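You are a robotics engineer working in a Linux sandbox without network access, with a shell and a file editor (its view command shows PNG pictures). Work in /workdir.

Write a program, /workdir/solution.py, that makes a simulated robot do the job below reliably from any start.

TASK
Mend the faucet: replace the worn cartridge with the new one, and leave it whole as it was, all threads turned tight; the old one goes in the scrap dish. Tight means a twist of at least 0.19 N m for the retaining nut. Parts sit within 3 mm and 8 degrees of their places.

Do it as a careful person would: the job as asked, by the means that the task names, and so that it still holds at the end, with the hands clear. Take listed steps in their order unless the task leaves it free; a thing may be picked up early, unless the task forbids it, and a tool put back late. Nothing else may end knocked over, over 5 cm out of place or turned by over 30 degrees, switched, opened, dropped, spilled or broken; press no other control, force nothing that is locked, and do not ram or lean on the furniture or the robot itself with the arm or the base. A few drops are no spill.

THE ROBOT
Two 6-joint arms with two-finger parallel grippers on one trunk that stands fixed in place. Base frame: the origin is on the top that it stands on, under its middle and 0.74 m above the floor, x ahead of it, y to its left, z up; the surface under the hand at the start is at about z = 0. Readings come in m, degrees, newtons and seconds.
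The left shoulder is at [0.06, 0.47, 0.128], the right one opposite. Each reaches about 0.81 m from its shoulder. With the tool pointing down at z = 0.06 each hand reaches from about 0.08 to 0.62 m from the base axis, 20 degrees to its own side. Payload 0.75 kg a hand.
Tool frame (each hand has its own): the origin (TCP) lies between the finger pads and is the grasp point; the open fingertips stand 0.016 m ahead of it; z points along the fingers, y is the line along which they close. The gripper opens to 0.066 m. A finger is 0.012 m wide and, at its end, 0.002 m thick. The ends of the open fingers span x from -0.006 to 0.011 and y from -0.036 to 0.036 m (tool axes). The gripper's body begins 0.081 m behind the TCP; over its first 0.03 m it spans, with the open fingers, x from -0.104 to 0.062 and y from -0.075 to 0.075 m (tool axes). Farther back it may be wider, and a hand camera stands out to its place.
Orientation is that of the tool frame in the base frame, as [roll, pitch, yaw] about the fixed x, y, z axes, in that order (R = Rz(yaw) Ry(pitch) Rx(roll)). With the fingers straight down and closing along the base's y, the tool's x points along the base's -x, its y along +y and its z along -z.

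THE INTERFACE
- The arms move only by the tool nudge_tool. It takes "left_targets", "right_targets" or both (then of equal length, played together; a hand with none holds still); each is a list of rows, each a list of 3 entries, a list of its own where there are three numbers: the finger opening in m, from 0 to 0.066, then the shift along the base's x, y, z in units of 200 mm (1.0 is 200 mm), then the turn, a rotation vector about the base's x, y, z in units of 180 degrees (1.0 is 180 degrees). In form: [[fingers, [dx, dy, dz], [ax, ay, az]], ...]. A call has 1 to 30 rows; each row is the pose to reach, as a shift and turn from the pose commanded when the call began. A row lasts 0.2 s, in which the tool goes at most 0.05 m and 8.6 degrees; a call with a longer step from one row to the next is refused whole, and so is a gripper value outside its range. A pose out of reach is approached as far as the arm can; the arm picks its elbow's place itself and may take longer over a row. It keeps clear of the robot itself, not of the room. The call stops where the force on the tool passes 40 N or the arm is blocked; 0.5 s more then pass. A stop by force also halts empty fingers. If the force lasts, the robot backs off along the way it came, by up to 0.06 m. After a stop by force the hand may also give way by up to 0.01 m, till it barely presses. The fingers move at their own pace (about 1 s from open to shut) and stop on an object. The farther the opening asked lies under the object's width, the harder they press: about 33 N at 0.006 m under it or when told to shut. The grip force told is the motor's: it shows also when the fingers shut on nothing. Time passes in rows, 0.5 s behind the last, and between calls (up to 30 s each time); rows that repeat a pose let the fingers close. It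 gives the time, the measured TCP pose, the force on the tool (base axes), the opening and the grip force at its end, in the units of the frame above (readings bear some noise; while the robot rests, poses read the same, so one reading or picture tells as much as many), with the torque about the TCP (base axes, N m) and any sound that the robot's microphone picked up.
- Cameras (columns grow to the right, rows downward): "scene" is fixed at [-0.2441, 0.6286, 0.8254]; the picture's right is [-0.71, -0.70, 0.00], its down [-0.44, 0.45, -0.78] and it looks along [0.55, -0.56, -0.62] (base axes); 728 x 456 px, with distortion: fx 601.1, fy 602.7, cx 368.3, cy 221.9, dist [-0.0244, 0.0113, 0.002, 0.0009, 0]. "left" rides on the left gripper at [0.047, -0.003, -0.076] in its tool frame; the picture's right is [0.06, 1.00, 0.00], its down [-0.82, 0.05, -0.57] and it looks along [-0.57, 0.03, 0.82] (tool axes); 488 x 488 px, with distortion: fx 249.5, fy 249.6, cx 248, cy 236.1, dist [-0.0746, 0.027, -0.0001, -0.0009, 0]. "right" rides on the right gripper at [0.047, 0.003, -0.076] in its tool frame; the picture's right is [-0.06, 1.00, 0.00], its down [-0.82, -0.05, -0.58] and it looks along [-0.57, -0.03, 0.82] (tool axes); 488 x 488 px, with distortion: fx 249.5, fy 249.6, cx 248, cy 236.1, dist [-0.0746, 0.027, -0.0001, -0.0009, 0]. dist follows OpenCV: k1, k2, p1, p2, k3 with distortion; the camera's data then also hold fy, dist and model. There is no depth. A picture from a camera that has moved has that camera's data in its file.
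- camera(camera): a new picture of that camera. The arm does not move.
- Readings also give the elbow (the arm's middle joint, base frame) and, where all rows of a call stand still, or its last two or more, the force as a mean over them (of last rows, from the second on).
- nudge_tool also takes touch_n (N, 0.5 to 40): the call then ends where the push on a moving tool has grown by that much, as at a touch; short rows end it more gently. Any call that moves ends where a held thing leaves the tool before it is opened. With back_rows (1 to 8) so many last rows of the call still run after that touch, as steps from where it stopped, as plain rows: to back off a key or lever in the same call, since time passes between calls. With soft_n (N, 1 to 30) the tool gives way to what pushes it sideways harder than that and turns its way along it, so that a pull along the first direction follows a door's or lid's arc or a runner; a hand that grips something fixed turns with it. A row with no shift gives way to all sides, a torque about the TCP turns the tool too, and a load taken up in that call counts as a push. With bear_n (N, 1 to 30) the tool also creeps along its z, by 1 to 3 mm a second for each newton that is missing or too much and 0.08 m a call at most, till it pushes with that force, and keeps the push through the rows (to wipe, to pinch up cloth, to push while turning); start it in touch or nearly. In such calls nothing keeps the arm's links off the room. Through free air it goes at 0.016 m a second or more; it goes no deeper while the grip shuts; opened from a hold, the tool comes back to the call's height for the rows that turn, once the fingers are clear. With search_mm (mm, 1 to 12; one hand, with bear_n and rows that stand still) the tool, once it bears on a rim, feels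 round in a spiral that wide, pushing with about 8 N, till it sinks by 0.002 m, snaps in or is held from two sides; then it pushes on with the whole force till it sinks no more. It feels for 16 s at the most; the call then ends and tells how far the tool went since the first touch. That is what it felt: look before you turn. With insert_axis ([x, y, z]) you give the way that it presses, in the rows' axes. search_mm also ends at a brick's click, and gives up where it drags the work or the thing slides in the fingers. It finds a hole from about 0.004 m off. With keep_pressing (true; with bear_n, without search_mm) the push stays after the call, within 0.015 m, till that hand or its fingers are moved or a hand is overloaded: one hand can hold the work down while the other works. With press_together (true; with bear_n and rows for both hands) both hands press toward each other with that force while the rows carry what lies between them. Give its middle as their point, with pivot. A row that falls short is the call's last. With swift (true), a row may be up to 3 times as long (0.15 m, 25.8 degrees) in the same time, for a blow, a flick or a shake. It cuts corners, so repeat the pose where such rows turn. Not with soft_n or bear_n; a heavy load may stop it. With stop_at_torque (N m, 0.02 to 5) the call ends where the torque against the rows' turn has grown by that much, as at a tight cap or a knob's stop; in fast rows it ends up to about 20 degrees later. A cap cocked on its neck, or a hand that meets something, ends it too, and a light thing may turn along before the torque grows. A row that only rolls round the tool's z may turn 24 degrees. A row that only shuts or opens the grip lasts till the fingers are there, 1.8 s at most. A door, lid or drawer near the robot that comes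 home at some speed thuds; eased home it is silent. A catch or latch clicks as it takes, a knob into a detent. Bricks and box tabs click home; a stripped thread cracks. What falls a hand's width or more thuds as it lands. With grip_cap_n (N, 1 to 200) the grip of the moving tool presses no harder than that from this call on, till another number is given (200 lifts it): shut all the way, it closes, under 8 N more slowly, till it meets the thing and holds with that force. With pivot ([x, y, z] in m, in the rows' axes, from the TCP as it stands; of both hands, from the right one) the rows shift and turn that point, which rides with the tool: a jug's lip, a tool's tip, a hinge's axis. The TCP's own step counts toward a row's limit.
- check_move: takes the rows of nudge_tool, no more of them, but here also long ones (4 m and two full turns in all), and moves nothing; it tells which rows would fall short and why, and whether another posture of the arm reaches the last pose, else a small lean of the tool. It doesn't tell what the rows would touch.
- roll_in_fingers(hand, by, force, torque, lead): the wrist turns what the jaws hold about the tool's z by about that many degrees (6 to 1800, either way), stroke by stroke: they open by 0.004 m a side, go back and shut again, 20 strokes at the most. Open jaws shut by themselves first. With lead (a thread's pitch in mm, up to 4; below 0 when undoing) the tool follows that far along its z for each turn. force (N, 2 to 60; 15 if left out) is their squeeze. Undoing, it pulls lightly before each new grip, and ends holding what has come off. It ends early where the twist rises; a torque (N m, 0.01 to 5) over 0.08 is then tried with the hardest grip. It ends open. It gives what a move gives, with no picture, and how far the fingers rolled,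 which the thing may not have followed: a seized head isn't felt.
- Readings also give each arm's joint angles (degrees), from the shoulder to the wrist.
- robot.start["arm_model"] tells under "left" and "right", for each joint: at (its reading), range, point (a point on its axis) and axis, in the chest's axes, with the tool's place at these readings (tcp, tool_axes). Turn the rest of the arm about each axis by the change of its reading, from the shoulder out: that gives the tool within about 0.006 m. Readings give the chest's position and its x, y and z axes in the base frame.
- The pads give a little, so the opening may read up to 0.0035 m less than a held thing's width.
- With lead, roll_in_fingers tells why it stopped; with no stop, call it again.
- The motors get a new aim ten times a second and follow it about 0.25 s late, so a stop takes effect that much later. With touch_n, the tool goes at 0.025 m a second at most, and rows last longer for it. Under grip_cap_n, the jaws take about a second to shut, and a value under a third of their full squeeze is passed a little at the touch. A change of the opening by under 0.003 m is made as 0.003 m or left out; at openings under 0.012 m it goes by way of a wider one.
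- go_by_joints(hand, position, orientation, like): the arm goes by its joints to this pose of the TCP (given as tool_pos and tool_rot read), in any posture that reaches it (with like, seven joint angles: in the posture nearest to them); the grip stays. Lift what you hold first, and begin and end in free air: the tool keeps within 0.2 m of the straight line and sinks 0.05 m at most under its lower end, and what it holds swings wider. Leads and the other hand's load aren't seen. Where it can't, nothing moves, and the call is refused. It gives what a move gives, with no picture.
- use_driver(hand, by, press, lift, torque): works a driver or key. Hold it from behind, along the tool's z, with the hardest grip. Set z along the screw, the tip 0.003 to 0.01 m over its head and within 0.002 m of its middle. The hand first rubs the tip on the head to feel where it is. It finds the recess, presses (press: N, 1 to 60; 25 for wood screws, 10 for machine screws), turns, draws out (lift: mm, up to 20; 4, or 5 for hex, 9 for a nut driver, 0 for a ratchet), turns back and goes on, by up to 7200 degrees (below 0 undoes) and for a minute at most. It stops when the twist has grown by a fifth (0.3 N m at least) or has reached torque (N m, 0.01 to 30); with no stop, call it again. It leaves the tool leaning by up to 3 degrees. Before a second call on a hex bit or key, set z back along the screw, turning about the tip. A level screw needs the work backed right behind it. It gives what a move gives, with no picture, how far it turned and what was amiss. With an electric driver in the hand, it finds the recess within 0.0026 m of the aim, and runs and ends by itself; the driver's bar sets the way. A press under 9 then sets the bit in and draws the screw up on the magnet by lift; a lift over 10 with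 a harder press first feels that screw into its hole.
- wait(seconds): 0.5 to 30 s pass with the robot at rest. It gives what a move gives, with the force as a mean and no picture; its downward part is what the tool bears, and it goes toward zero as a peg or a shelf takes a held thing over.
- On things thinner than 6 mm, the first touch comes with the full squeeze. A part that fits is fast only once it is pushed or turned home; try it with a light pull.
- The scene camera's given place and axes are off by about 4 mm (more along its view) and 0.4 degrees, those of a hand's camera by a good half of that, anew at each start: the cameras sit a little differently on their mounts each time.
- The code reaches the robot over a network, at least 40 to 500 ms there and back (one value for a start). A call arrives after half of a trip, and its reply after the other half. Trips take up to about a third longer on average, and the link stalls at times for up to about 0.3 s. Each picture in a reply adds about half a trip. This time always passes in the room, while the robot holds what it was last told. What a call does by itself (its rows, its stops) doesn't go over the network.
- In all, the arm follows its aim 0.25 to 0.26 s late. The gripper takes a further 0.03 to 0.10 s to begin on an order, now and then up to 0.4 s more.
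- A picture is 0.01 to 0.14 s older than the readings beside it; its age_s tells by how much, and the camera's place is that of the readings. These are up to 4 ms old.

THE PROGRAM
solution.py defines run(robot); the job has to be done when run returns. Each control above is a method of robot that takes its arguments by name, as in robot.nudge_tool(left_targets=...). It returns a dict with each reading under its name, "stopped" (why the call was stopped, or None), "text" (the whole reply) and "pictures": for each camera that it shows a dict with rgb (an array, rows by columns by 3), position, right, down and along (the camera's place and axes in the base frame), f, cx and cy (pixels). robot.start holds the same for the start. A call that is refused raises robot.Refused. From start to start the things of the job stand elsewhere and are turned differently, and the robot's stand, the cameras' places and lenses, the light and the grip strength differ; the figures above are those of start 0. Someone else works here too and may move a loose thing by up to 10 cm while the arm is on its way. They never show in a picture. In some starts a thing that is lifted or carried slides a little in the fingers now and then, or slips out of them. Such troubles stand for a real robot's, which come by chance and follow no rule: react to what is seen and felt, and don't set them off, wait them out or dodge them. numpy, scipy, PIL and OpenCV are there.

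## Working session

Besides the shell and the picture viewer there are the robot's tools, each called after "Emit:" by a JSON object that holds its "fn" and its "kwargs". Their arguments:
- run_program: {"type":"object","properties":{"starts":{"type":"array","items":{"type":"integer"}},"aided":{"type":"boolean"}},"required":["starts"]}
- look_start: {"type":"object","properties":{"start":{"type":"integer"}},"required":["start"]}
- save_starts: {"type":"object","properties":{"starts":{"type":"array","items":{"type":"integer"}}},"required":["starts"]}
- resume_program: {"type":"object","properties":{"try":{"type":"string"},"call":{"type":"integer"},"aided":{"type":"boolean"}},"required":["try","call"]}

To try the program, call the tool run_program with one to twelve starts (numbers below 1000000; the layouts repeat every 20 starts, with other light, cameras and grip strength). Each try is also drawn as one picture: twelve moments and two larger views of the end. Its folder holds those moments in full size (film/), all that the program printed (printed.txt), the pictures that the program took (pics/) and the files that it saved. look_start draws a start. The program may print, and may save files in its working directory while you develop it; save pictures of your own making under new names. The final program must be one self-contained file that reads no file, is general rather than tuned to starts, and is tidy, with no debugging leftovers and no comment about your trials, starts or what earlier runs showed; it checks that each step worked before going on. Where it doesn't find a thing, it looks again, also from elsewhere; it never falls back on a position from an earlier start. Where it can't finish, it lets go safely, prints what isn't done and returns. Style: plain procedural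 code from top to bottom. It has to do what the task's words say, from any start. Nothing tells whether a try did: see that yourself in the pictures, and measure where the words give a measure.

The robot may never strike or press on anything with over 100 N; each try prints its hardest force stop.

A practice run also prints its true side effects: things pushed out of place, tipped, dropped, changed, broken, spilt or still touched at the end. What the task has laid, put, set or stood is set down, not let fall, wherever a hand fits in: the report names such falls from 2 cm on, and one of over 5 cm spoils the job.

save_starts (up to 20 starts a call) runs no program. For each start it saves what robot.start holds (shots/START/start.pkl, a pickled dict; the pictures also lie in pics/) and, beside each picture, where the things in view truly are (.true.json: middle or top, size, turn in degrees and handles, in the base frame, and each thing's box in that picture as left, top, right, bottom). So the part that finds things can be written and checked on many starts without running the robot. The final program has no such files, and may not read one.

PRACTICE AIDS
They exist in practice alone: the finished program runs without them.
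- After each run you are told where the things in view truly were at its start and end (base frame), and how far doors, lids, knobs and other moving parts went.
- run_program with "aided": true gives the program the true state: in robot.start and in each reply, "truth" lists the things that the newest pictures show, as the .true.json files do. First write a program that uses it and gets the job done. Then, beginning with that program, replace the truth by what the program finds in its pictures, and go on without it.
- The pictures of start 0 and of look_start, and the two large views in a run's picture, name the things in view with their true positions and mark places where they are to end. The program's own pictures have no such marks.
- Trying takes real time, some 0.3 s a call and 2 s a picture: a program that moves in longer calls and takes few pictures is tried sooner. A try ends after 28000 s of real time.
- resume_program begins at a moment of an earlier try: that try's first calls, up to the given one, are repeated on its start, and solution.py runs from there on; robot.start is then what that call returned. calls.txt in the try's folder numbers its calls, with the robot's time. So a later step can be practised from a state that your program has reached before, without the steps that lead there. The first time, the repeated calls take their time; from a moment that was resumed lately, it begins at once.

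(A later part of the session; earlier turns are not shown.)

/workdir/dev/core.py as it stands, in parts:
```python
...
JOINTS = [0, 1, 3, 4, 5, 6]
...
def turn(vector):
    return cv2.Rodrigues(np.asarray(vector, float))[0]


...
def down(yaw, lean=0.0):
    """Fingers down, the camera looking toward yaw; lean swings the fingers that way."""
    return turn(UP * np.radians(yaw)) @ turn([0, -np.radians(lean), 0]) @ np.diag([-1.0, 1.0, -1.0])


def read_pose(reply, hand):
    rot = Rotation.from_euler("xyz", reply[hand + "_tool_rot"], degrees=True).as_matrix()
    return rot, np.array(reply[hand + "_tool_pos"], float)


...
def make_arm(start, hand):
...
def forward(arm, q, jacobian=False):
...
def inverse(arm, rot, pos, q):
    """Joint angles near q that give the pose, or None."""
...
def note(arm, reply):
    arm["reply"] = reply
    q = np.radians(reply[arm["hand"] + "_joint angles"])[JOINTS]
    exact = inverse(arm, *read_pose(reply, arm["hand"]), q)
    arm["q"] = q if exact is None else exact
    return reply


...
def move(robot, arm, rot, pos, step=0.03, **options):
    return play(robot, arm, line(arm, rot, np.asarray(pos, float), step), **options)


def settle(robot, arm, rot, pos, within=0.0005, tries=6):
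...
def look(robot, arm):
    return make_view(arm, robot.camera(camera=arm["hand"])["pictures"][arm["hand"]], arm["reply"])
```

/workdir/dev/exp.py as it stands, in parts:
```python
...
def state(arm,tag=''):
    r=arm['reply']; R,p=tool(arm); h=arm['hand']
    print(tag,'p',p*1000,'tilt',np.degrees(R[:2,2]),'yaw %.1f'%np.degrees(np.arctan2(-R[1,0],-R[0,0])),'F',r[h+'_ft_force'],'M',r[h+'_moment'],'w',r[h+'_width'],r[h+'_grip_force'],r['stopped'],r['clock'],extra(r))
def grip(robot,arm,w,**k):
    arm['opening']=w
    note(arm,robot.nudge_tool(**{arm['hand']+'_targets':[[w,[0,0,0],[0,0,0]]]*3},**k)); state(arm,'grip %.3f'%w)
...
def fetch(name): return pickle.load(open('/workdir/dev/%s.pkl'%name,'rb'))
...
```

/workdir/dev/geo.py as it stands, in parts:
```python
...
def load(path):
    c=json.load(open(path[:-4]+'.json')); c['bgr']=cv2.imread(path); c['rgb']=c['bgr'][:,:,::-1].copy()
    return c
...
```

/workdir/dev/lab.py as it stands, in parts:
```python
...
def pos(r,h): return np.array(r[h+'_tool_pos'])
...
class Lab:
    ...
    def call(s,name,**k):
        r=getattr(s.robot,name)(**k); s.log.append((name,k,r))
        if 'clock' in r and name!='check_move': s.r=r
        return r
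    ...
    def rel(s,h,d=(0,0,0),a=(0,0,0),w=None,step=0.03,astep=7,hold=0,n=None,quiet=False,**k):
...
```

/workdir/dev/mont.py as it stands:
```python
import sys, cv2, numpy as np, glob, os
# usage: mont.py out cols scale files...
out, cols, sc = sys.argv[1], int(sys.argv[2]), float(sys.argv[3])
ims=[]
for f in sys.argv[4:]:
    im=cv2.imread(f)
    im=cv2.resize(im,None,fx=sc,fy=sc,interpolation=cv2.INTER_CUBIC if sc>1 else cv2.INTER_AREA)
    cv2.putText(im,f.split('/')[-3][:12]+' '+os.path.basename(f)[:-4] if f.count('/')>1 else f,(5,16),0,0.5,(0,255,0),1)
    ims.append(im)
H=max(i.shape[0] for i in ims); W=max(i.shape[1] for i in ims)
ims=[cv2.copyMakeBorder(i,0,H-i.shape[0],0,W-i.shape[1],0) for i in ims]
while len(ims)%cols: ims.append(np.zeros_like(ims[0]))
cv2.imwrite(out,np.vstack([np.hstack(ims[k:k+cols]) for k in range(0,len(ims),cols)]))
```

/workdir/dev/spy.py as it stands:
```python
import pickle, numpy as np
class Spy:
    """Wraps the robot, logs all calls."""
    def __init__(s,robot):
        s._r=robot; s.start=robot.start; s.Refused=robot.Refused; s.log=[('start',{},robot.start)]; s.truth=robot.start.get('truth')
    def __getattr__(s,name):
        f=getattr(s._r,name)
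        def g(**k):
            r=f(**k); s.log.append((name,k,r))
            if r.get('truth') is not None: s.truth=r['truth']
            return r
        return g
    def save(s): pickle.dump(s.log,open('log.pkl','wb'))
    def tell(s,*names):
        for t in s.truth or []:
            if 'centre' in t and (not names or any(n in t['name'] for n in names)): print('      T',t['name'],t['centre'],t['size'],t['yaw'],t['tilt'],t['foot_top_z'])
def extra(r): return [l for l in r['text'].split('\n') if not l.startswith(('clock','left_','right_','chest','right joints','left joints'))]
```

Emit:
{"fn": "resume_program", "kwargs": {"try": "006_start0", "call": 50, "aided": true}}

```text
start 0: the program ran to its end; ended at 109 s after 25 calls; force stops 0; side effects: mixer shroud is still touched; picture: runs/007_start0/film.png
truly, at the start (base frame, m): faucet body middle [0.183, -0.034, 0.065], turned -61.0 degrees; new cartridge middle [0.241, 0.24, 0.042], turned -70.0 degrees; chrome shroud middle [0.207, -0.078, 0.143], turned -61.0 degrees; faucet handle middle [0.193, -0.053, 0.189], turned -61.0 degrees; scrap dish top [0.297, -0.31, 0.004], turned -111.0 degrees; scrap dish middle [0.297, -0.31, 0.014], turned -111.0 degrees
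truly, at the end (base frame, m): faucet body middle [0.183, -0.034, 0.065], turned -61.0 degrees; new cartridge middle [0.241, 0.24, 0.042], turned -70.0 degrees; chrome shroud middle [0.207, -0.077, 0.152], turned -61.0 degrees; retaining nut middle [0.207, -0.078, 0.14], turned -61.0 degrees; faucet handle middle [0.207, -0.202, 0.019], turned -120.0 degrees; worn cartridge middle [0.207, -0.077, 0.147], turned -61.0 degrees; scrap dish middle [0.297, -0.31, 0.014], turned -111.0 degrees; faucet leaflet middle [0.505, -0.005, 0.133], turned -93.0 degrees
[0.035, 0.042, 0.084] -61.0 0 [0.105, 0.189]
      T scrap dish [0.297, -0.31, 0.014] [0.13, 0.11, 0.028] -111.0 0 [0.0, 0.028]
      T faucet leaflet [0.505, -0.005, 0.133] [0.42, 0.193, 0.265] -93.0 0 [0.0, 0.265]
touch p [ 199.01 -232.04   19.07] tilt [ 0.16 -0.2 ] yaw 59.9 F [1.0, -0.3, 1.3] M [0.14, 0.05, 0.09] w 0.0272 33.0 stopped in row 8 (right hand): the force on the tool changed by as much as was asked; the commanded pose now lies on the row's line, as far along as the tool got 80.9 ["stopped in row 8 (right hand): the force on the tool changed by as much as was asked; the commanded pose now lies on the row's line, as far along as the tool got"]
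      T faucet handle [0.206, -0.202, 0.019] [0.09, 0.032, 0.039] -120.0 0 [0.0, 0.039]
grip 0.066 p [ 198.89 -231.74   19.06] tilt [ 0.13 -0.06] yaw 59.9 F [0.0, 0.9, -0.2] M [-0.12, 0.02, -0.08] w 0.066 0.0 None 83.5 []
      T faucet handle [0.207, -0.202, 0.019] [0.09, 0.032, 0.039] -120.0 0 [0.0, 0.039]
      T faucet handle [0.207, -0.202, 0.019] [0.09, 0.032, 0.039] -120.0 0 [0.0, 0.039]
at shroud p [217.13 -84.2  152.69] tilt [0.31 0.39] yaw 119.1 F [0.0, 1.1, 3.4] M [-0.09, 0.07, 0.12] w 0.066 0.1 None 98.6 []
grip 0.000 p [216.51 -84.71 151.04] tilt [0.09 0.41] yaw 118.8 F [-1.8, -3.8, 0.3] M [0.14, -0.02, 0.14] w 0.058 33.0 None 101.2 []
pull p [217.15 -82.74 154.22] tilt [-0.05 -0.02] yaw 119.3 F [-3.9, -9.5, -4.1] M [0.08, -0.01, -0.12] w 0.058 33.0 None 103.3 []
      T faucet body [0.183, -0.034, 0.065] [0.24, 0.13, 0.129] -61.0 0 [0.0, 0.129]
      T chrome shroud [0.207, -0.077, 0.146] [0.059, 0.059, 0.034] -61.0 0 [0.129, 0.164]
      T retaining nut [0.207, -0.078, 0.14] [0.051, 0.051, 0.033] -61.0 0 [0.123, 0.156]
pull p [218.09 -83.27 159.47] tilt [ 0.09 -0.27] yaw 118.9 F [-2.6, -6.5, -5.5] M [0.13, -0.03, 0.13] w 0.058 33.1 None 105.6 []
      T faucet body [0.183, -0.034, 0.065] [0.24, 0.13, 0.129] -61.0 0 [0.0, 0.129]
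      T chrome shroud [0.208, -0.077, 0.152] [0.059, 0.059, 0.034] -61.0 1 [0.134, 0.169]
      T retaining nut [0.207, -0.078, 0.14] [0.051, 0.051, 0.033] -61.0 0 [0.123, 0.156]
pull p [217.89 -82.88 160.24] tilt [-0.05 -0.25] yaw 119.3 F [-2.0, -3.1, -4.9] M [-0.01, -0.03, -0.08] w 0.058 32.5 None 107.6 []
      T faucet body [0.183, -0.034, 0.065] [0.24, 0.13, 0.129] -61.0 0 [0.0, 0.129]
      T chrome shroud [0.207, -0.077, 0.152] [0.059, 0.059, 0.034] -61.0 1 [0.135, 0.17]
      T retaining nut [0.207, -0.078, 0.14] [0.051, 0.051, 0.033] -61.0 0 [0.123, 0.156]
```

```bash
cd /workdir; R=$(ls -d runs/* | tail -1); head -22 $R/printed.txt | cut -c1-250; tail -12 $R/calls.txt; python3 dev/mont.py v/a.png 3 1 $(ls $R/pics/*right.png | tail -10 | sed -n '1p;3p;5,7p;10p')
```

```text
over p [ 196.73 -233.86   35.9 ] tilt [ 0.21 -0.21] yaw 60.1 F [0.5, 1.8, 2.8] M [-0.08, 0.04, 0.1] w 0.0272 33.3 None 78.2 []
      T faucet body [0.183, -0.034, 0.065] [0.24, 0.13, 0.129] -61.0 0 [0.0, 0.129]
      T new cartridge [0.241, 0.24, 0.042] [0.035, 0.042, 0.084] -70.0 0 [0.0, 0.084]
      T chrome shroud [0.207, -0.078, 0.143] [0.059, 0.059, 0.034] -61.0 0 [0.126, 0.16]
      T faucet handle [0.204, -0.204, 0.036] [0.09, 0.032, 0.039] -120.0 0 [0.017, 0.056]
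      T worn cartridge [0.207, -0.077, 0.147] [0.035, 0.042, 0.084] -61.0 0 [0.105, 0.189]
      T scrap dish [0.297, -0.31, 0.014] [0.13, 0.11, 0.028] -111.0 0 [0.0, 0.028]
      T faucet leaflet [0.505, -0.005, 0.133] [0.42, 0.193, 0.265] -93.0 0 [0.0, 0.265]
touch p [ 199.01 -232.04   19.07] tilt [ 0.16 -0.2 ] yaw 59.9 F [1.0, -0.3, 1.3] M [0.14, 0.05, 0.09] w 0.0272 33.0 stopped in row 8 (right hand): the force on the tool changed by as much as was asked; the commanded pose now lies on the row's line, a
      T faucet handle [0.206, -0.202, 0.019] [0.09, 0.032, 0.039] -120.0 0 [0.0, 0.039]
grip 0.066 p [ 198.89 -231.74   19.06] tilt [ 0.13 -0.06] yaw 59.9 F [0.0, 0.9, -0.2] M [-0.12, 0.02, -0.08] w 0.066 0.0 None 83.5 []
      T faucet handle [0.207, -0.202, 0.019] [0.09, 0.032, 0.039] -120.0 0 [0.0, 0.039]
      T faucet handle [0.207, -0.202, 0.019] [0.09, 0.032, 0.039] -120.0 0 [0.0, 0.039]
at shroud p [217.13 -84.2  152.69] tilt [0.31 0.39] yaw 119.1 F [0.0, 1.1, 3.4] M [-0.09, 0.07, 0.12] w 0.066 0.1 None 98.6 []
grip 0.000 p [216.51 -84.71 151.04] tilt [0.09 0.41] yaw 118.8 F [-1.8, -3.8, 0.3] M [0.14, -0.02, 0.14] w 0.058 33.0 None 101.2 []
pull p [217.15 -82.74 154.22] tilt [-0.05 -0.02] yaw 119.3 F [-3.9, -9.5, -4.1] M [0.08, -0.01, -0.12] w 0.058 33.0 None 103.3 []
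      T faucet body [0.183, -0.034, 0.065] [0.24, 0.13, 0.129] -61.0 0 [0.0, 0.129]
      T chrome shroud [0.207, -0.077, 0.146] [0.059, 0.059, 0.034] -61.0 0 [0.129, 0.164]
      T retaining nut [0.207, -0.078, 0.14] [0.051, 0.051, 0.033] -61.0 0 [0.123, 0.156]
pull p [218.09 -83.27 159.47] tilt [ 0.09 -0.27] yaw 118.9 F [-2.6, -6.5, -5.5] M [0.13, -0.03, 0.13] w 0.058 33.1 None 105.6 []
      T faucet body [0.183, -0.034, 0.065] [0.24, 0.13, 0.129] -61.0 0 [0.0, 0.129]
      T chrome shroud [0.208, -0.077, 0.152] [0.059, 0.059, 0.034] -61.0 1 [0.134, 0.169]
64 95.3 s nudge_tool
65 95.8 s camera
66 98.6 s nudge_tool
67 99.2 s camera
68 101.2 s nudge_tool
69 101.7 s camera
70 103.3 s nudge_tool
71 103.8 s camera
72 105.6 s nudge_tool
73 106.0 s camera
74 107.6 s nudge_tool
75 108.1 s camera
```

View /workdir/v/a.png

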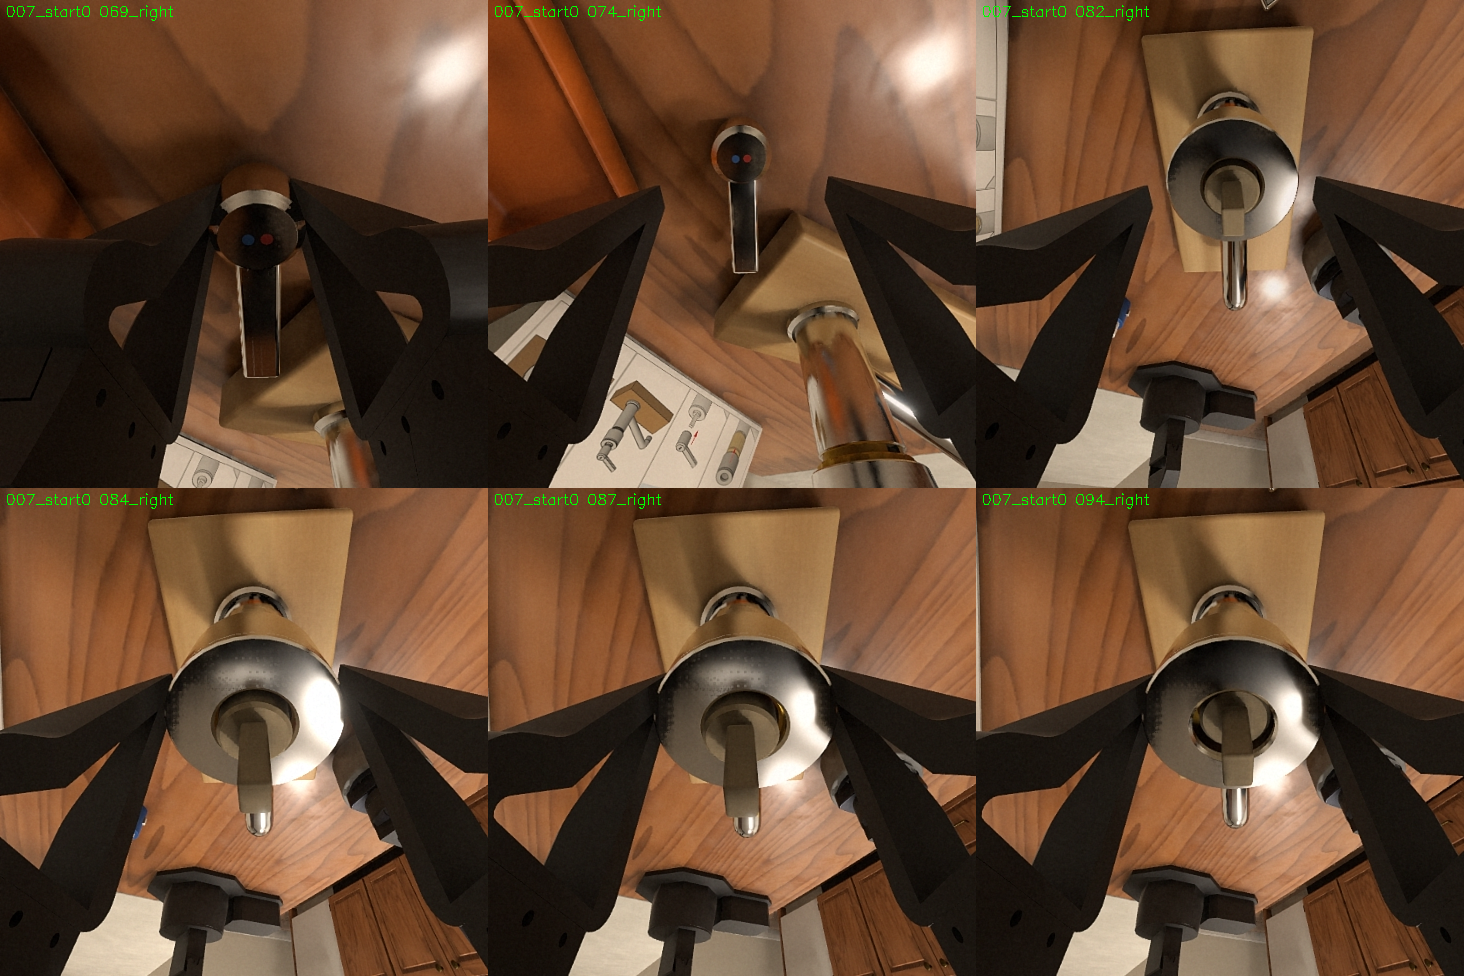

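```bash
cd /workdir; cat > solution.py <<'EOF'
import sys; sys.path.insert(0,'/workdir/dev')
from exp import *
def run(robot):
    robot=Spy(robot); arm,c,yaw,V=fetch('s0'); note(arm,robot.wait(seconds=0.5)); arm['opening']=0.0
    R=down(yaw); P=np.array([0.31,-0.19,0])
    move(robot,arm,R,c+[0,0,0.20],step=0.005); state(arm,'up'); look(robot,arm)
    move(robot,arm,R,c+[0,0,0.24],step=0.01); look(robot,arm)
    move(robot,arm,down(60),P+[0,0,0.24]); move(robot,arm,down(60),P+[0,0,0.04]); 
    move(robot,arm,down(60),P+[0,0,0.015],step=0.003,touch_n=5); state(arm,'touch'); look(robot,arm); robot.tell('shroud')
    grip(robot,arm,0.066); 
    move(robot,arm,down(60),P+[0,0,0.08],step=0.01); look(robot,arm); robot.tell('shroud')
    move(robot,arm,down(60),P+[0,0,0.25]); 
    move(robot,arm,R,c+[0,0,0.25]); look(robot,arm)
    settle(robot,arm,R,c+[0,0,0.19]); look(robot,arm)
    move(robot,arm,R,c+[0,0,0.146],step=0.005); settle(robot,arm,R,c+[0,0,0.146]); state(arm,'at nut'); look(robot,arm)
    grip(robot,arm,0.0); look(robot,arm); print('CALL',len(robot.log)-1)
    for k in range(4):
        note(arm,robot.roll_in_fingers(hand='right',by=-180,force=40,lead=-2)); state(arm,'roll'); look(robot,arm); robot.tell('body','nut')
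        print(arm['reply']['text'].split('\n')[-8:], arm['reply'].keys())
        if 'off' in ' '.join(extra(arm['reply'])): break
    robot.save()
EOF
```

```text
(no output)
```

Emit:
{"fn": "resume_program", "kwargs": {"try": "007_start0", "call": 75, "aided": true}}

```text
start 0: the program ran to its end; ended at 401 s after 40 calls; force stops 0; side effects: mixer body is still touched; mixer nut is still touched; mixer worn is still touched; picture: runs/008_start0/film.png
truly, at the start (base frame, m): faucet body middle [0.183, -0.034, 0.065], turned -61.0 degrees; new cartridge middle [0.241, 0.24, 0.042], turned -70.0 degrees; chrome shroud middle [0.207, -0.078, 0.143], turned -61.0 degrees; faucet handle middle [0.193, -0.053, 0.189], turned -61.0 degrees; scrap dish top [0.297, -0.31, 0.004], turned -111.0 degrees; scrap dish middle [0.297, -0.31, 0.014], turned -111.0 degrees
truly, at the end (base frame, m): faucet body middle [0.183, -0.034, 0.065], turned -61.0 degrees; new cartridge middle [0.241, 0.24, 0.042], turned -70.0 degrees; pressure ring middle [0.209, -0.078, 0.149], turned -59.0 degrees; chrome shroud middle [0.301, -0.185, 0.017], turned -120.0 degrees; retaining nut middle [0.207, -0.078, 0.14], turned 7.0 degrees; faucet handle middle [0.207, -0.202, 0.019], turned -120.0 degrees; worn cartridge middle [0.208, -0.078, 0.147], turned -60.0 degrees; scrap dish middle [0.297, -0.31, 0.014], turned -111.0 degrees; faucet leaflet middle [0.505, -0.005, 0.133], turned -93.0 degrees
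l_rot', 'right_ft_force', 'right_mean force', 'right_moment', 'right_width', 'right_grip_force', 'right_joint angles', 'right_elbow', 'chest position', 'chest axes', 'fingers rolled', 'strokes', 'truth', 'pictures'])
roll p [217.36 -81.35 115.96] tilt [ 1.21 -2.45] yaw -112.3 F [2.5, -2.2, 4.7] M [0.37, 0.44, -0.06] w 0.0468 32.8 the arm has no room for the strokes 345.0 ['fingers rolled: -3.0', 'strokes: 3', 'stopped: the arm has no room for the strokes']
      T faucet body [0.183, -0.034, 0.065] [0.24, 0.13, 0.129] -61.0 0 [0.0, 0.129]
      T retaining nut [0.207, -0.078, 0.14] [0.051, 0.051, 0.033] 7.0 0 [0.123, 0.157]
['right_grip_force: 32.8', 'right_joint angles: [68.9, 15.2, 0.0, 91.5, 1.3, 75.4, -174.9]', 'right_elbow: [0.1091, -0.343, 0.4019]', 'chest position: [0.0, -0.0002, 0.1279]', 'chest axes: [[1.0, 0.0, 0.0], [0.0, 1.0, 0.0], [0.0, 0.0, 1.0]]', 'fingers rolled: -3.0', 'strokes: 3', 'stopped: the arm has no room for the strokes'] dict_keys(['stopped', 'text', 'clock', 'left_tool_pos', 'left_tool_rot', 'left_ft_force', 'left_moment', 'left_width', 'left_grip_force', 'left_joint angles', 'left_elbow', 'right_tool_pos', 'right_tool_rot', 'right_ft_force', 'right_moment', 'right_width', 'right_grip_force', 'right_joint angles', 'right_elbow', 'chest position', 'chest axes', 'fingers rolled', 'strokes', 'truth', 'pictures'])
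roll p [218.67 -78.48 116.16] tilt [ 0.96 -4.43] yaw -112.1 F [1.6, -0.5, 2.6] M [0.26, 0.34, -0.15] w 0.0468 33.3 the arm has no room for the strokes 399.6 ['fingers rolled: -3.0', 'strokes: 3', 'stopped: the arm has no room for the strokes']
      T faucet body [0.183, -0.034, 0.065] [0.24, 0.13, 0.129] -61.0 0 [0.0, 0.129]
      T retaining nut [0.207, -0.078, 0.14] [0.051, 0.051, 0.033] 7.0 0 [0.123, 0.157]
['right_grip_force: 33.3', 'right_joint angles: [69.1, 17.1, 0.0, 88.8, 0.7, 78.3, -175.0]', 'right_elbow: [0.112, -0.335, 0.3971]', 'chest position: [0.0, -0.0002, 0.1279]', 'chest axes: [[1.0, 0.0, 0.0], [0.0, 1.0, 0.0], [0.0, 0.0, 1.0]]', 'fingers rolled: -3.0', 'strokes: 3', 'stopped: the arm has no room for the strokes'] dict_keys(['stopped', 'text', 'clock', 'left_tool_pos', 'left_tool_rot', 'left_ft_force', 'left_moment', 'left_width', 'left_grip_force', 'left_joint angles', 'left_elbow', 'right_tool_pos', 'right_tool_rot', 'right_ft_force', 'right_moment', 'right_width', 'right_grip_force', 'right_joint angles', 'right_elbow', 'chest position', 'chest axes', 'fingers rolled', 'strokes', 'truth', 'pictures'])
```

```bash
cd /workdir; R=$(ls -d runs/* | tail -1); grep -v "^\[" $R/printed.txt | cut -c1-450; tail -12 $R/calls.txt; python3 dev/mont.py v/a.png 3 1 $(ls $R/pics/*right.png | sed -n '3p;4p;5p;7,9p')
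```

```text
up p [218.78 -79.91 205.07] tilt [0.28 0.99] yaw 119.0 F [0.6, -0.6, -6.6] M [0.04, -0.11, 0.08] w 0.058 32.7 None 112.4 []
touch p [ 308.33 -192.2    24.29] tilt [0.03 0.09] yaw 59.9 F [-1.4, -0.8, 0.2] M [0.13, -0.06, -0.02] w 0.058 33.1 stopped in row 9 (right hand): the force on the tool changed by as much as was asked; the commanded pose now lies on the row's line, as far along as the tool got 123.8 ["stopped in row 9 (right hand): the force on the tool changed by as much as was asked; the commanded pose now lies on the row's line, as far along as the tool got"]
      T chrome shroud [0.301, -0.185, 0.017] [0.059, 0.059, 0.034] -120.0 0 [0.0, 0.034]
grip 0.066 p [ 308.24 -192.31   24.29] tilt [-0.02  0.  ] yaw 60.0 F [-0.6, -0.9, -0.2] M [0.07, -0.02, -0.04] w 0.066 0.1 None 126.3 []
      T chrome shroud [0.301, -0.185, 0.017] [0.059, 0.059, 0.034] -120.0 0 [0.0, 0.034]
at nut p [218.3  -80.32 148.22] tilt [0.13 0.53] yaw 119.0 F [-3.8, -7.0, -3.6] M [-0.07, -0.05, -0.03] w 0.066 0.0 None 156.0 []
grip 0.000 p [215.71 -80.33 148.51] tilt [-0.45  0.37] yaw 119.0 F [-3.8, -7.8, 0.2] M [0.13, 0.1, -0.07] w 0.0504 32.9 None 158.6 []
CALL 32
roll p [215.73 -81.11 137.76] tilt [0.93 0.7 ] yaw -160.8 F [1.3, 1.8, 2.8] M [-0.09, 0.0, -0.09] w 0.0656 0.1 None 220.1 ['fingers rolled: -76.0', 'strokes: 4']
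      T faucet body [0.183, -0.034, 0.065] [0.24, 0.13, 0.129] -61.0 0 [0.0, 0.129]
      T retaining nut [0.207, -0.078, 0.14] [0.051, 0.051, 0.033] 5.0 0 [0.123, 0.157]
roll p [212.99 -80.16 117.69] tilt [ 0.51 -1.11] yaw -112.5 F [-0.4, -2.8, 2.5] M [0.01, -0.02, -0.08] w 0.0656 0.1 None 288.9 ['fingers rolled: -2.0', 'strokes: 3']
      T faucet body [0.183, -0.034, 0.065] [0.24, 0.13, 0.129] -61.0 0 [0.0, 0.129]
      T retaining nut [0.207, -0.078, 0.14] [0.051, 0.051, 0.033] 7.0 0 [0.123, 0.157]
roll p [217.36 -81.35 115.96] tilt [ 1.21 -2.45] yaw -112.3 F [2.5, -2.2, 4.7] M [0.37, 0.44, -0.06] w 0.0468 32.8 the arm has no room for the strokes 345.0 ['fingers rolled: -3.0', 'strokes: 3', 'stopped: the arm has no room for the strokes']
      T faucet body [0.183, -0.034, 0.065] [0.24, 0.13, 0.129] -61.0 0 [0.0, 0.129]
      T retaining nut [0.207, -0.078, 0.14] [0.051, 0.051, 0.033] 7.0 0 [0.123, 0.157]
roll p [218.67 -78.48 116.16] tilt [ 0.96 -4.43] yaw -112.1 F [1.6, -0.5, 2.6] M [0.26, 0.34, -0.15] w 0.0468 33.3 the arm has no room for the strokes 399.6 ['fingers rolled: -3.0', 'strokes: 3', 'stopped: the arm has no room for the strokes']
      T faucet body [0.183, -0.034, 0.065] [0.24, 0.13, 0.129] -61.0 0 [0.0, 0.129]
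      T retaining nut [0.207, -0.078, 0.14] [0.051, 0.051, 0.033] 7.0 0 [0.123, 0.157]
104 156.0 s nudge_tool
105 156.4 s camera
106 158.6 s nudge_tool
107 159.1 s camera
108 220.1 s roll_in_fingers
109 220.5 s camera
110 288.9 s roll_in_fingers
111 289.4 s camera
112 345.0 s roll_in_fingers
113 345.6 s camera
114 399.6 s roll_in_fingers
115 400.1 s camera
```

View /workdir/v/a.png

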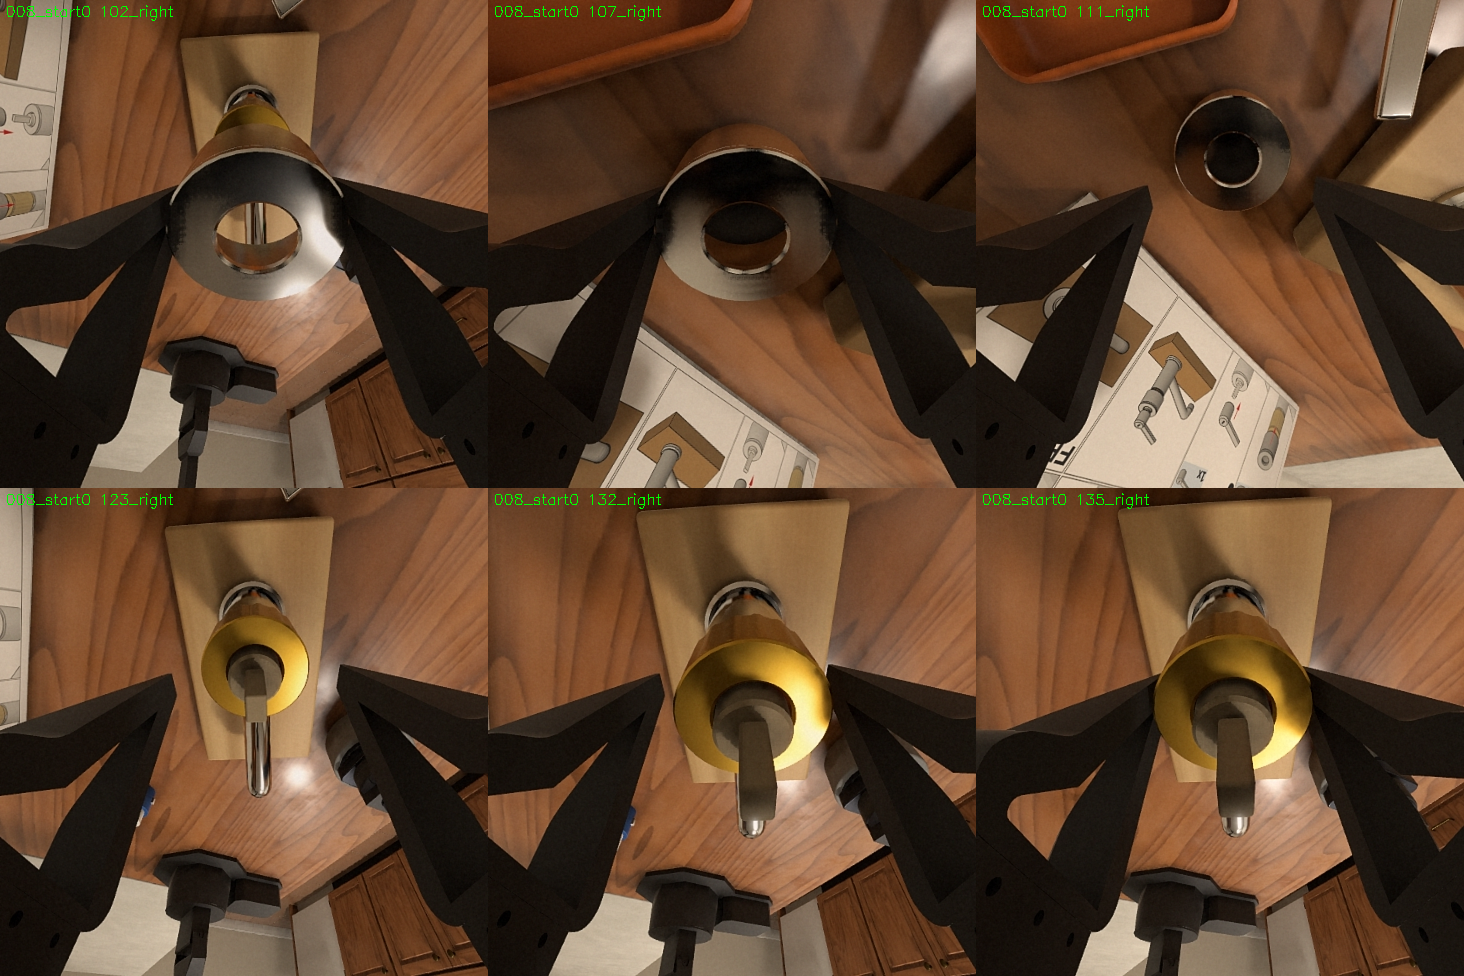

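```bash
cd /workdir; cat > dev/hist.py <<'EOF'
import sys,pickle; sys.path.insert(0,'/workdir/dev')
from core import *
np.set_printoptions(precision=2,suppress=True,linewidth=220)
run=sys.argv[1]; a,b=int(sys.argv[2]),int(sys.argv[3]); h='right'
log=pickle.load(open(f'/workdir/runs/{run}/log.pkl','rb')); arm=make_arm(pickle.load(open('/workdir/shots/%d/start.pkl'%(int(run.split('start')[1])%20),'rb')),h)
q=None
for i,(name,k,r) in enumerate(log):
    if 'clock' not in r: continue
    qn=inverse(arm,*read_pose(r,h),np.radians(r[h+'_joint angles'])[JOINTS])
    if q is not None and a<=i<=b and name=='nudge_tool' and h+'_targets' in k:
        row=k[h+'_targets'][-1]; R,p=forward(arm,q); qc=inverse(arm,turn(np.array(row[2])*np.pi)@R,p+np.array(row[1])*0.2,qn)
        print(i,len(k[h+'_targets']),'cmd',np.degrees(qc-q),'went',np.degrees(qn-q),r[h+'_ft_force'],r[h+'_moment'],np.array(r[h+'_tool_pos'])*1000)
    q=qn
EOF
python3 dev/hist.py 008_start0 12 32; python3 dev/hist.py 005_start3 1 36
```

```text
13 6 cmd [ -0.59  -5.64 -24.41   0.19  31.6   -0.77] went [ -0.24  -5.41 -25.75   0.34  31.61  -0.36] [-6.3, -6.0, -4.9] [0.07, 0.0, -0.06] [ 302.6 -182.   249.8]
14 10 cmd [ 20.49   8.79 -10.98  -0.58   2.86 -39.21] went [ 19.77   9.29 -11.85   0.11   3.82 -39.26] [-4.6, -10.2, -5.2] [0.08, 0.02, -0.11] [205.9 -78.9 246.7]
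16 2 cmd [ -0.1   -2.5   14.    -0.25 -12.75   0.04] went [  0.01  -1.67  13.52  -0.06 -12.63  -0.35] [5.4, 11.2, 3.0] [-0.01, 0.06, -0.03] [204.5 -82.4 188.3]
17 2 cmd [-0.03  0.09 -1.35 -0.19  0.01  0.8 ] went [-0.01 -0.14 -0.37 -0.18 -0.14  0.12] [0.1, -0.4, -4.3] [-0.06, 0.02, 0.15] [205.8 -81.  191.2]
18 2 cmd [-0.03  0.09  0.09  0.01  0.37 -0.04] went [ 0.04  0.05 -0.14 -0.3   0.48  0.38] [-1.7, -2.4, -4.4] [0.13, -0.03, 0.1] [206.1 -82.3 191.5]
19 2 cmd [-0.02  0.08  0.09  0.34 -0.47 -0.05] went [-0.02 -0.03 -0.06  0.45 -0.46  0.02] [-0.3, 2.3, -0.8] [-0.1, -0.04, -0.05] [205.5 -80.1 192.1]
20 2 cmd [-0.02  0.06  0.07 -0.3   0.57 -0.03] went [-0.02 -0.07  0.07 -0.07 -0.08 -0.01] [2.7, 7.9, 0.9] [0.05, 0.07, -0.05] [205.8 -80.3 192.2]
21 2 cmd [-0.02  0.93  0.05 -0.08  0.36 -0.02] went [-0.01  0.04  0.04 -0.17  0.48  0.02] [0.1, -2.0, 1.4] [0.13, -0.01, -0.02] [205.7 -82.2 191.7]
23 10 cmd [-0.05  1.36  7.71  0.19 -8.46 -0.56] went [ 0.03  1.4   7.36 -0.03 -8.13 -0.22] [0.0, 1.9, 2.8] [-0.08, 0.04, -0.11] [205.1 -83.9 143.4]
24 2 cmd [ 0.   -0.06 -1.55  0.07  0.01  0.05] went [-0.05 -0.03 -0.17  0.16 -0.21 -0.09] [-3.6, -6.7, -2.7] [-0.11, 0.04, -0.01] [205.5 -82.4 144.5]
25 2 cmd [-0.01 -0.08 -0.38 -0.01  0.41  0.02] went [ 0.03  0.1  -0.73 -0.07  0.41  0.08] [-3.5, -8.8, -3.0] [0.1, -0.02, 0.01] [206.2 -80.6 147.5]
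26 2 cmd [ 0.   -0.03  1.24 -0.01 -0.34  0.03] went [-0.03 -0.02  0.6   0.14 -0.3   0.02] [0.7, 4.6, 2.9] [-0.1, -0.03, -0.07] [205.3 -82.1 144.6]
27 2 cmd [-0.   -0.03 -0.09 -0.18 -0.25  0.03] went [-0.03  0.03 -0.02 -0.05 -0.36 -0.03] [1.8, 4.4, 1.3] [-0.11, 0.09, -0.05] [206.2 -81.  144.5]
28 2 cmd [-0.01 -0.02 -0.08  0.04  0.42  0.02] went [ 0.04 -0.05  0.11 -0.25  0.71  0.02] [-1.5, -5.1, -1.0] [0.1, 0.03, -0.01] [205.6 -84.  144.3]
29 2 cmd [-0.   -0.02 -1.1   0.33 -0.5   0.02] went [ 0.01 -0.   -0.79  0.27 -0.4  -0.04] [-3.8, -7.0, -3.6] [-0.07, -0.05, -0.03] [206.6 -79.  148.4]
31 3 cmd [-0. -0. -0.  0.  0. -0.] went [ 0.1   0.05 -0.13  0.49  0.45  0.  ] [-3.8, -7.8, 0.2] [0.13, 0.1, -0.07] [204.  -79.  148.8]
1 3 cmd [  2.47 -12.14  20.18  -0.01  -9.2    1.13] went [  1.94 -11.58  19.33   0.08  -8.61   0.74] [5.8, 5.4, 4.3] [-0.11, -0.03, 0.03] [ 253.3 -226.6  252.1]
2 2 cmd [ 0.22  0.09  0.3  -0.02 -0.35 -0.05] went [ 0.28 -0.11  0.62  0.   -0.5   0.28] [6.1, 6.2, 3.5] [-0.12, -0.01, 0.09] [ 251.8 -226.   249.5]
3 2 cmd [-0.05  0.05 -1.25 -0.17  0.02 -0.05] went [ 0.17 -0.09 -0.15 -0.12 -0.24 -0.04] [0.0, -0.1, -4.4] [-0.05, 0.14, -0.01] [ 252.1 -224.8  250.8]
4 2 cmd [-0.77  0.02  0.09 -0.01  0.36 -0.05] went [-0.19 -0.03 -0.16 -0.13  0.34  0.  ] [-1.1, 0.6, -3.1] [0.08, -0.01, -0.02] [ 252.8 -226.3  251.8]
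5 2 cmd [ 0.05  0.01  0.09  0.22 -0.38 -0.04] went [ 0.04  0.05 -0.07 -0.04 -0.4   0.14] [1.9, 1.9, 0.6] [-0.08, 0.09, 0.1] [ 253.8 -224.9  251.9]
6 2 cmd [ 0.05  0.02  0.07  0.09  0.63 -0.05] went [-0.07 -0.04  0.    0.3   0.93 -0.15] [-1.0, -1.2, -3.9] [0.11, -0.08, -0.01] [ 251.2 -227.1  252.1]
7 2 cmd [ 0.03  0.01  0.05 -0.23 -0.85 -0.05] went [-0.11  0.07 -0.08 -0.04 -1.19 -0.02] [1.9, 4.1, 2.1] [-0.02, 0.12, -0.03] [ 254.6 -224.   252.2]
8 4 cmd [ 0.41  0.06  3.76 -0.07 -2.29 -0.55] went [ 0.05 -0.1   3.37 -0.24 -2.04 -0.25] [2.6, 1.6, 1.9] [0.1, 0.03, -0.09] [ 252.4 -227.7  235.1]
9 3 cmd [ 0.06  0.54  2.66  0.29 -3.11  0.64] went [ 0.14  0.04  2.44  0.18 -2.85  0.25] [1.8, 0.1, 4.3] [-0.13, 0.01, 0.06] [ 252.1 -225.8  222.1]
10 4 cmd [-0.67  0.25  2.91 -0.02 -3.12 -0.56] went [-0.31  0.06  3.14  0.13 -3.35 -0.43] [-1.4, 1.9, 3.6] [-0.13, -0.01, -0.1] [ 252.9 -226.8  205.4]
12 10 cmd [  3.09  12.28 -25.91   0.53  13.39 -61.46] went [  2.5   12.45 -24.98   0.92  13.14 -61.46] [-5.4, -8.3, -5.9] [0.02, -0.16, -0.11] [ 276.3 -166.2  260.8]
13 2 cmd [ 0.49 -1.57  1.53 -1.02 -0.68  0.85] went [ 0.41 -0.2   0.28 -0.83 -0.05  0.21] [6.4, 8.8, 5.1] [-0.07, 0.16, 0.06] [ 275.8 -167.2  260.6]
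14 2 cmd [-0.06 -0.51  0.33 -0.1  -0.37 -0.05] went [ 0.01 -0.59  0.24 -0.08 -0.27  0.  ] [6.6, 7.6, 4.6] [-0.08, 0.11, 0.05] [ 275.3 -168.2  263.2]
15 2 cmd [-0.04  0.09 -0.09 -0.05 -0.15 -0.04] went [-0.01 -0.07  0.08  0.02 -0.11 -0.01] [3.7, 4.4, 2.1] [-0.03, 0.15, 0.05] [ 275.3 -168.2  263.2]
16 2 cmd [-0.03  0.06 -0.06 -0.05 -0.13 -0.03] went [ 0.02  0.01  0.05 -0.2  -0.61 -0.  ] [6.9, 7.7, 4.3] [0.07, 0.03, 0.05] [ 276.9 -166.9  262.9]
17 2 cmd [-0.02  0.05 -0.03  0.22  0.7  -0.02] went [-0.02 -0.08  0.13  0.08  0.57 -0.01] [3.4, 6.7, 3.6] [0.06, -0.17, 0.04] [ 275.3 -168.9  262.7]
18 2 cmd [-0.02  0.7  -0.09  0.07 -0.49 -0.02] went [-0.01 -0.02  0.05 -0.02 -0.44 -0.01] [2.6, 2.7, 3.6] [-0.14, 0.01, -0.02] [ 276.2 -167.9  262.6]
19 4 cmd [ 0.26 -0.32  3.21 -0.04 -2.48  0.36] went [ 0.09  0.04  3.27  0.06 -2.58  0.19] [5.1, 4.6, 2.7] [-0.04, -0.05, 0.08] [ 275.2 -168.   245.3]
20 3 cmd [-0.16 -0.84  2.82 -0.08 -2.8  -0.09] went [ 0.02 -0.37  2.54  0.04 -2.37  0.02] [7.6, 8.4, 4.7] [-0.13, 0.04, 0.03] [ 274.6 -168.4  234.4]
21 4 cmd [-0.1   1.11  3.1  -0.1  -3.28 -0.07] went [ 0.   -0.02  3.52 -0.06 -3.72  0.  ] [2.7, 3.7, 2.9] [-0.04, 0.12, 0.01] [ 275.1 -168.   216.1]
23 11 cmd [ 5.53 -3.18 -8.08 -0.75 10.15 70.78] went [ 5.6  -1.86 -8.36 -1.53 11.14 70.59] [0.4, -2.5, -4.8] [0.07, -0.06, 0.09] [ 241.4 -165.   270.9]
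24 2 cmd [-1.39 -0.92  2.9   1.65 -2.14 -0.81] went [-0.72 -0.66  2.02  1.45 -2.03  0.19] [4.6, 8.9, 4.6] [-0.15, 0.01, -0.14] [ 240.8 -164.9  264.4]
25 2 cmd [ 0.05  0.09 -0.09 -0.21  0.49 -0.46] went [-0.18 -0.3   0.24  0.14  0.02 -0.76] [4.9, 8.9, 4.0] [0.07, -0.12, -0.12] [ 240.6 -166.5  265. ]
26 2 cmd [ 0.05  0.09 -1.24  0.15  0.01  0.04] went [ 0.02 -0.03 -0.6  -0.02  0.27  0.02] [-1.7, -2.1, -5.0] [-0.18, 0.02, -0.03] [ 240.9 -165.9  268.3]
27 2 cmd [ 0.05  0.08  1.35  0.06 -0.55  0.04] went [-0.01 -0.    0.7   0.14 -0.73  0.01] [4.5, 7.5, 5.4] [-0.15, 0.04, -0.03] [ 240.8 -165.2  264.7]
28 2 cmd [ 0.04  0.05 -1.3  -0.15  0.71  0.03] went [-0.06 -0.02 -0.73  0.07  1.02 -0.04] [-2.1, -3.1, -5.9] [0.04, -0.01, -0.05] [ 240.1 -166.6  268.6]
29 2 cmd [ 0.02  0.05  1.41 -0.04 -0.88  0.02] went [ 0.04 -0.04  0.64 -0.07 -0.88  0.03] [3.1, 3.9, 4.8] [-0.06, 0.12, -0.04] [ 240.7 -165.6  265.5]
30 3 cmd [ 0.48 -0.53  2.96 -0.18 -2.51  0.55] went [ 0.06 -0.05  2.94 -0.04 -2.44  0.15] [4.8, 7.8, 4.8] [-0.06, 0.17, 0.08] [ 240.3 -165.8  250.5]
31 3 cmd [-0.13 -0.23  3.03 -0.12 -2.96  0.08] went [ 0.05 -0.34  3.11 -0.31 -2.84  0.54] [5.9, 7.7, 4.1] [-0.03, 0.16, 0.09] [ 240.5 -166.9  236.3]
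32 4 cmd [-0.45  1.03  2.77  0.3  -2.97 -0.96] went [-0.03  0.01  2.78  0.07 -3.1  -0.42] [0.0, 0.8, 4.5] [-0.14, -0.03, -0.1] [ 241.  -165.9  221.7]
34 4 cmd [-14.33  -7.92  -1.61   0.57   8.04 -29.92] went [-14.44  -6.83  -0.91   0.84   8.05 -30.06] [0.2, 1.3, -5.2] [-0.03, -0.08, -0.12] [ 281.5 -246.1  265.7]
35 2 cmd [ 0.88 -0.3   1.47 -0.78 -0.69  0.81] went [ 0.31 -0.55  0.82 -0.33 -0.67 -0.03] [6.6, 5.6, 6.0] [-0.02, 0.17, 0.13] [ 280.1 -246.7  264.4]
36 2 cmd [-0.05  1.19 -1.32 -0.34  0.52  0.36] went [-0.07  0.27 -0.44 -0.21  0.4   0.21] [-5.0, -5.3, -4.5] [0.18, -0.01, 0.11] [ 281.3 -247.1  265.2]
```

```bash
cd /workdir; cat > solution.py <<'EOF'
import sys; sys.path.insert(0,'/workdir/dev')
from lab import *
np.set_printoptions(precision=2,suppress=True,linewidth=200)
def run(robot):
    L=Lab(robot); h='right'
    def rep(tag): print(tag,pos(L.r,h)*1000,np.array(L.r[h+'_joint angles'])[[0,1,3,4,5,6]],L.r[h+'_ft_force'],L.r[h+'_moment'])
    L.move(h,[0.25,-0.22,0.24],down(60),quiet=True)
    rep('start')
    for i in range(4):
        for k in range(3): L.rel(h,[0,0,0],[0,0,0.04],quiet=True)
        for k in range(3): L.rel(h,[0,0,0],[0,0,0.04],quiet=True)
        rep('tiny')
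    d=np.array([0.0512,-0.0833,-0.0611]); a=np.array([3.33,-5.21,-41.27])
    for i in range(6):
        L.rel(h,d,a,quiet=True); L.rel(h,-d,-a,quiet=True); rep('long')
    for i in range(6):
        L.rel(h,d,a,quiet=True); L.rel(h,-d,-a,quiet=True,step=0.01); rep('slow')
    for i in range(6):
        L.rel(h,[0,0,0.03],quiet=True); L.rel(h,[0,0,-0.03],quiet=True,step=0.005); rep('vert')
    for amp in (1,):
      for i in range(6):
        L.rel(h,d,a,quiet=True); L.rel(h,-d,-a,quiet=True) 
        rows=[]
        for k in range(12):
            g=(1-k/11)*(-1)**k
            rows.append([0.066,list(np.array([0.004,0,0.005])*g/0.2),list(np.array([0.6,0.6,0.5])*g/180)])
        L.call('nudge_tool',right_targets=rows); rep('dither')
EOF
```

```text
(no output)
```

Emit:
{"fn": "run_program", "kwargs": {"starts": [0]}}

```text
start 0: the program ran to its end; ended at 159 s after 79 calls; force stops 0; side effects: none; picture: runs/009_start0/film.png
truly, at the start (base frame, m): faucet body middle [0.183, -0.034, 0.065], turned -61.0 degrees; new cartridge middle [0.241, 0.24, 0.042], turned -70.0 degrees; chrome shroud middle [0.207, -0.078, 0.143], turned -61.0 degrees; faucet handle middle [0.193, -0.053, 0.189], turned -61.0 degrees; scrap dish top [0.297, -0.31, 0.004], turned -111.0 degrees; scrap dish middle [0.297, -0.31, 0.014], turned -111.0 degrees
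truly, at the end (base frame, m): faucet body middle [0.183, -0.034, 0.065], turned -61.0 degrees; new cartridge middle [0.241, 0.24, 0.042], turned -70.0 degrees; chrome shroud middle [0.207, -0.078, 0.143], turned -61.0 degrees; faucet handle middle [0.193, -0.053, 0.189], turned -61.0 degrees; scrap dish top [0.297, -0.31, 0.004], turned -111.0 degrees; scrap dish middle [0.297, -0.31, 0.014], turned -111.0 degrees; faucet leaflet middle [0.505, -0.005, 0.133], turned -93.0 degrees
 -0.7] [0.02, 0.09, -0.1]
tiny [ 249.6 -221.3  240.4] [52.5 -8.8 97.6  0.3 91.3 -7.8] [-1.2, -2.2, -2.0] [0.03, 0.07, -0.07]
long [ 248.9 -224.2  238.2] [52.4 -9.2 98.4  0.1 91.1 -7.8] [-4.3, -5.5, -5.7] [0.04, -0.06, -0.11]
long [ 249.2 -223.5  238.1] [52.4 -9.2 98.4  0.  90.8 -7.9] [-4.0, -5.4, -4.0] [0.01, -0.11, -0.07]
long [ 248.5 -223.8  238.6] [52.4 -9.1 98.2  0.2 91.2 -7.9] [-4.2, -5.6, -5.0] [-0.02, -0.11, -0.09]
long [ 248.5 -224.4  238.1] [52.4 -9.4 98.6  0.1 90.8 -8. ] [-4.4, -5.5, -4.5] [-0.01, -0.09, -0.11]
long [ 249.1 -224.2  237.6] [52.4 -9.3 98.6  0.1 90.8 -8. ] [-4.0, -5.9, -4.5] [0.04, -0.08, -0.14]
long [ 249.  -224.5  238.6] [52.3 -9.1 98.3  0.2 91.2 -7.9] [-4.9, -6.3, -5.1] [0.02, -0.1, -0.11]
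slow [ 249.6 -223.7  238.3] [52.2 -9.1 98.3  0.3 91.  -7.9] [-4.7, -6.7, -4.1] [0.09, -0.1, -0.13]
slow [ 249.5 -224.3  238. ] [52.1 -9.1 98.3  0.3 91.1 -8.2] [-3.9, -6.7, -5.0] [0.09, -0.1, -0.17]
slow [ 250.  -223.4  238.6] [52.2 -9.  98.1  0.3 91.2 -8.1] [-4.1, -5.7, -5.4] [0.04, -0.09, -0.13]
slow [ 249.8 -224.3  238.3] [52.2 -9.1 98.2  0.2 91.2 -8. ] [-4.1, -5.8, -4.7] [0.04, -0.08, -0.13]
slow [ 249.3 -223.6  239.1] [52.3 -9.1 98.1  0.3 91.2 -8. ] [-5.1, -6.1, -5.8] [-0.01, -0.04, -0.15]
slow [ 249.6 -224.1  238.6] [52.2 -9.1 98.2  0.3 91.2 -8.2] [-4.2, -5.7, -5.4] [0.02, -0.07, -0.14]
vert [ 251.7 -220.5  242.7] [52.3 -8.6 97.   0.3 91.4 -8.3] [2.4, 2.7, 4.3] [-0.12, 0.03, -0.1]
vert [ 251.4 -220.3  242. ] [52.3 -8.6 97.1  0.3 91.3 -8.3] [2.7, 1.8, 4.1] [-0.15, 0.01, -0.08]
vert [ 251.  -220.4  241.4] [52.3 -8.6 97.1  0.3 91.4 -8.4] [3.4, 4.3, 3.5] [-0.1, 0.01, -0.1]
vert [ 251.4 -219.9  242. ] [52.4 -8.5 97.   0.3 91.4 -8.4] [3.3, 3.3, 3.6] [-0.12, 0.05, -0.01]
vert [ 251.1 -220.2  240.5] [52.4 -8.5 97.2  0.3 91.3 -8.4] [3.1, 4.8, 3.5] [-0.09, 0.04, -0.04]
vert [ 251.1 -220.2  240.8] [52.4 -8.5 97.2  0.3 91.4 -8.4] [4.5, 4.2, 4.7] [-0.11, 0.03, -0.02]
dither [ 249.6 -222.1  240.1] [52.5 -8.8 97.7  0.2 91.4 -8.3] [-2.1, -3.3, -0.4] [-0.08, 0.05, 0.02]
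dither [ 249.8 -221.4  240.3] [52.6 -8.9 97.7  0.1 91.1 -8.3] [0.9, -1.1, 0.0] [0.01, 0.08, 0.1]
dither [ 249.6 -221.3  239.3] [52.6 -8.6 97.6  0.1 91.4 -8.5] [-0.6, -1.0, -1.5] [-0.06, 0.16, 0.08]
dither [ 249.7 -220.4  240.3] [52.6 -8.8 97.6  0.2 91.  -8.4] [0.0, -1.2, -1.4] [0.04, -0.05, 0.01]
dither [ 250.3 -220.5  239.8] [52.4 -8.6 97.5  0.4 91.1 -8.5] [2.9, 2.3, 2.5] [-0.04, 0.11, 0.13]
dither [ 249.8 -221.6  239.1] [52.5 -8.7 97.7  0.2 91.2 -8.4] [-0.7, -2.3, -1.6] [0.05, 0.09, 0.1]
```

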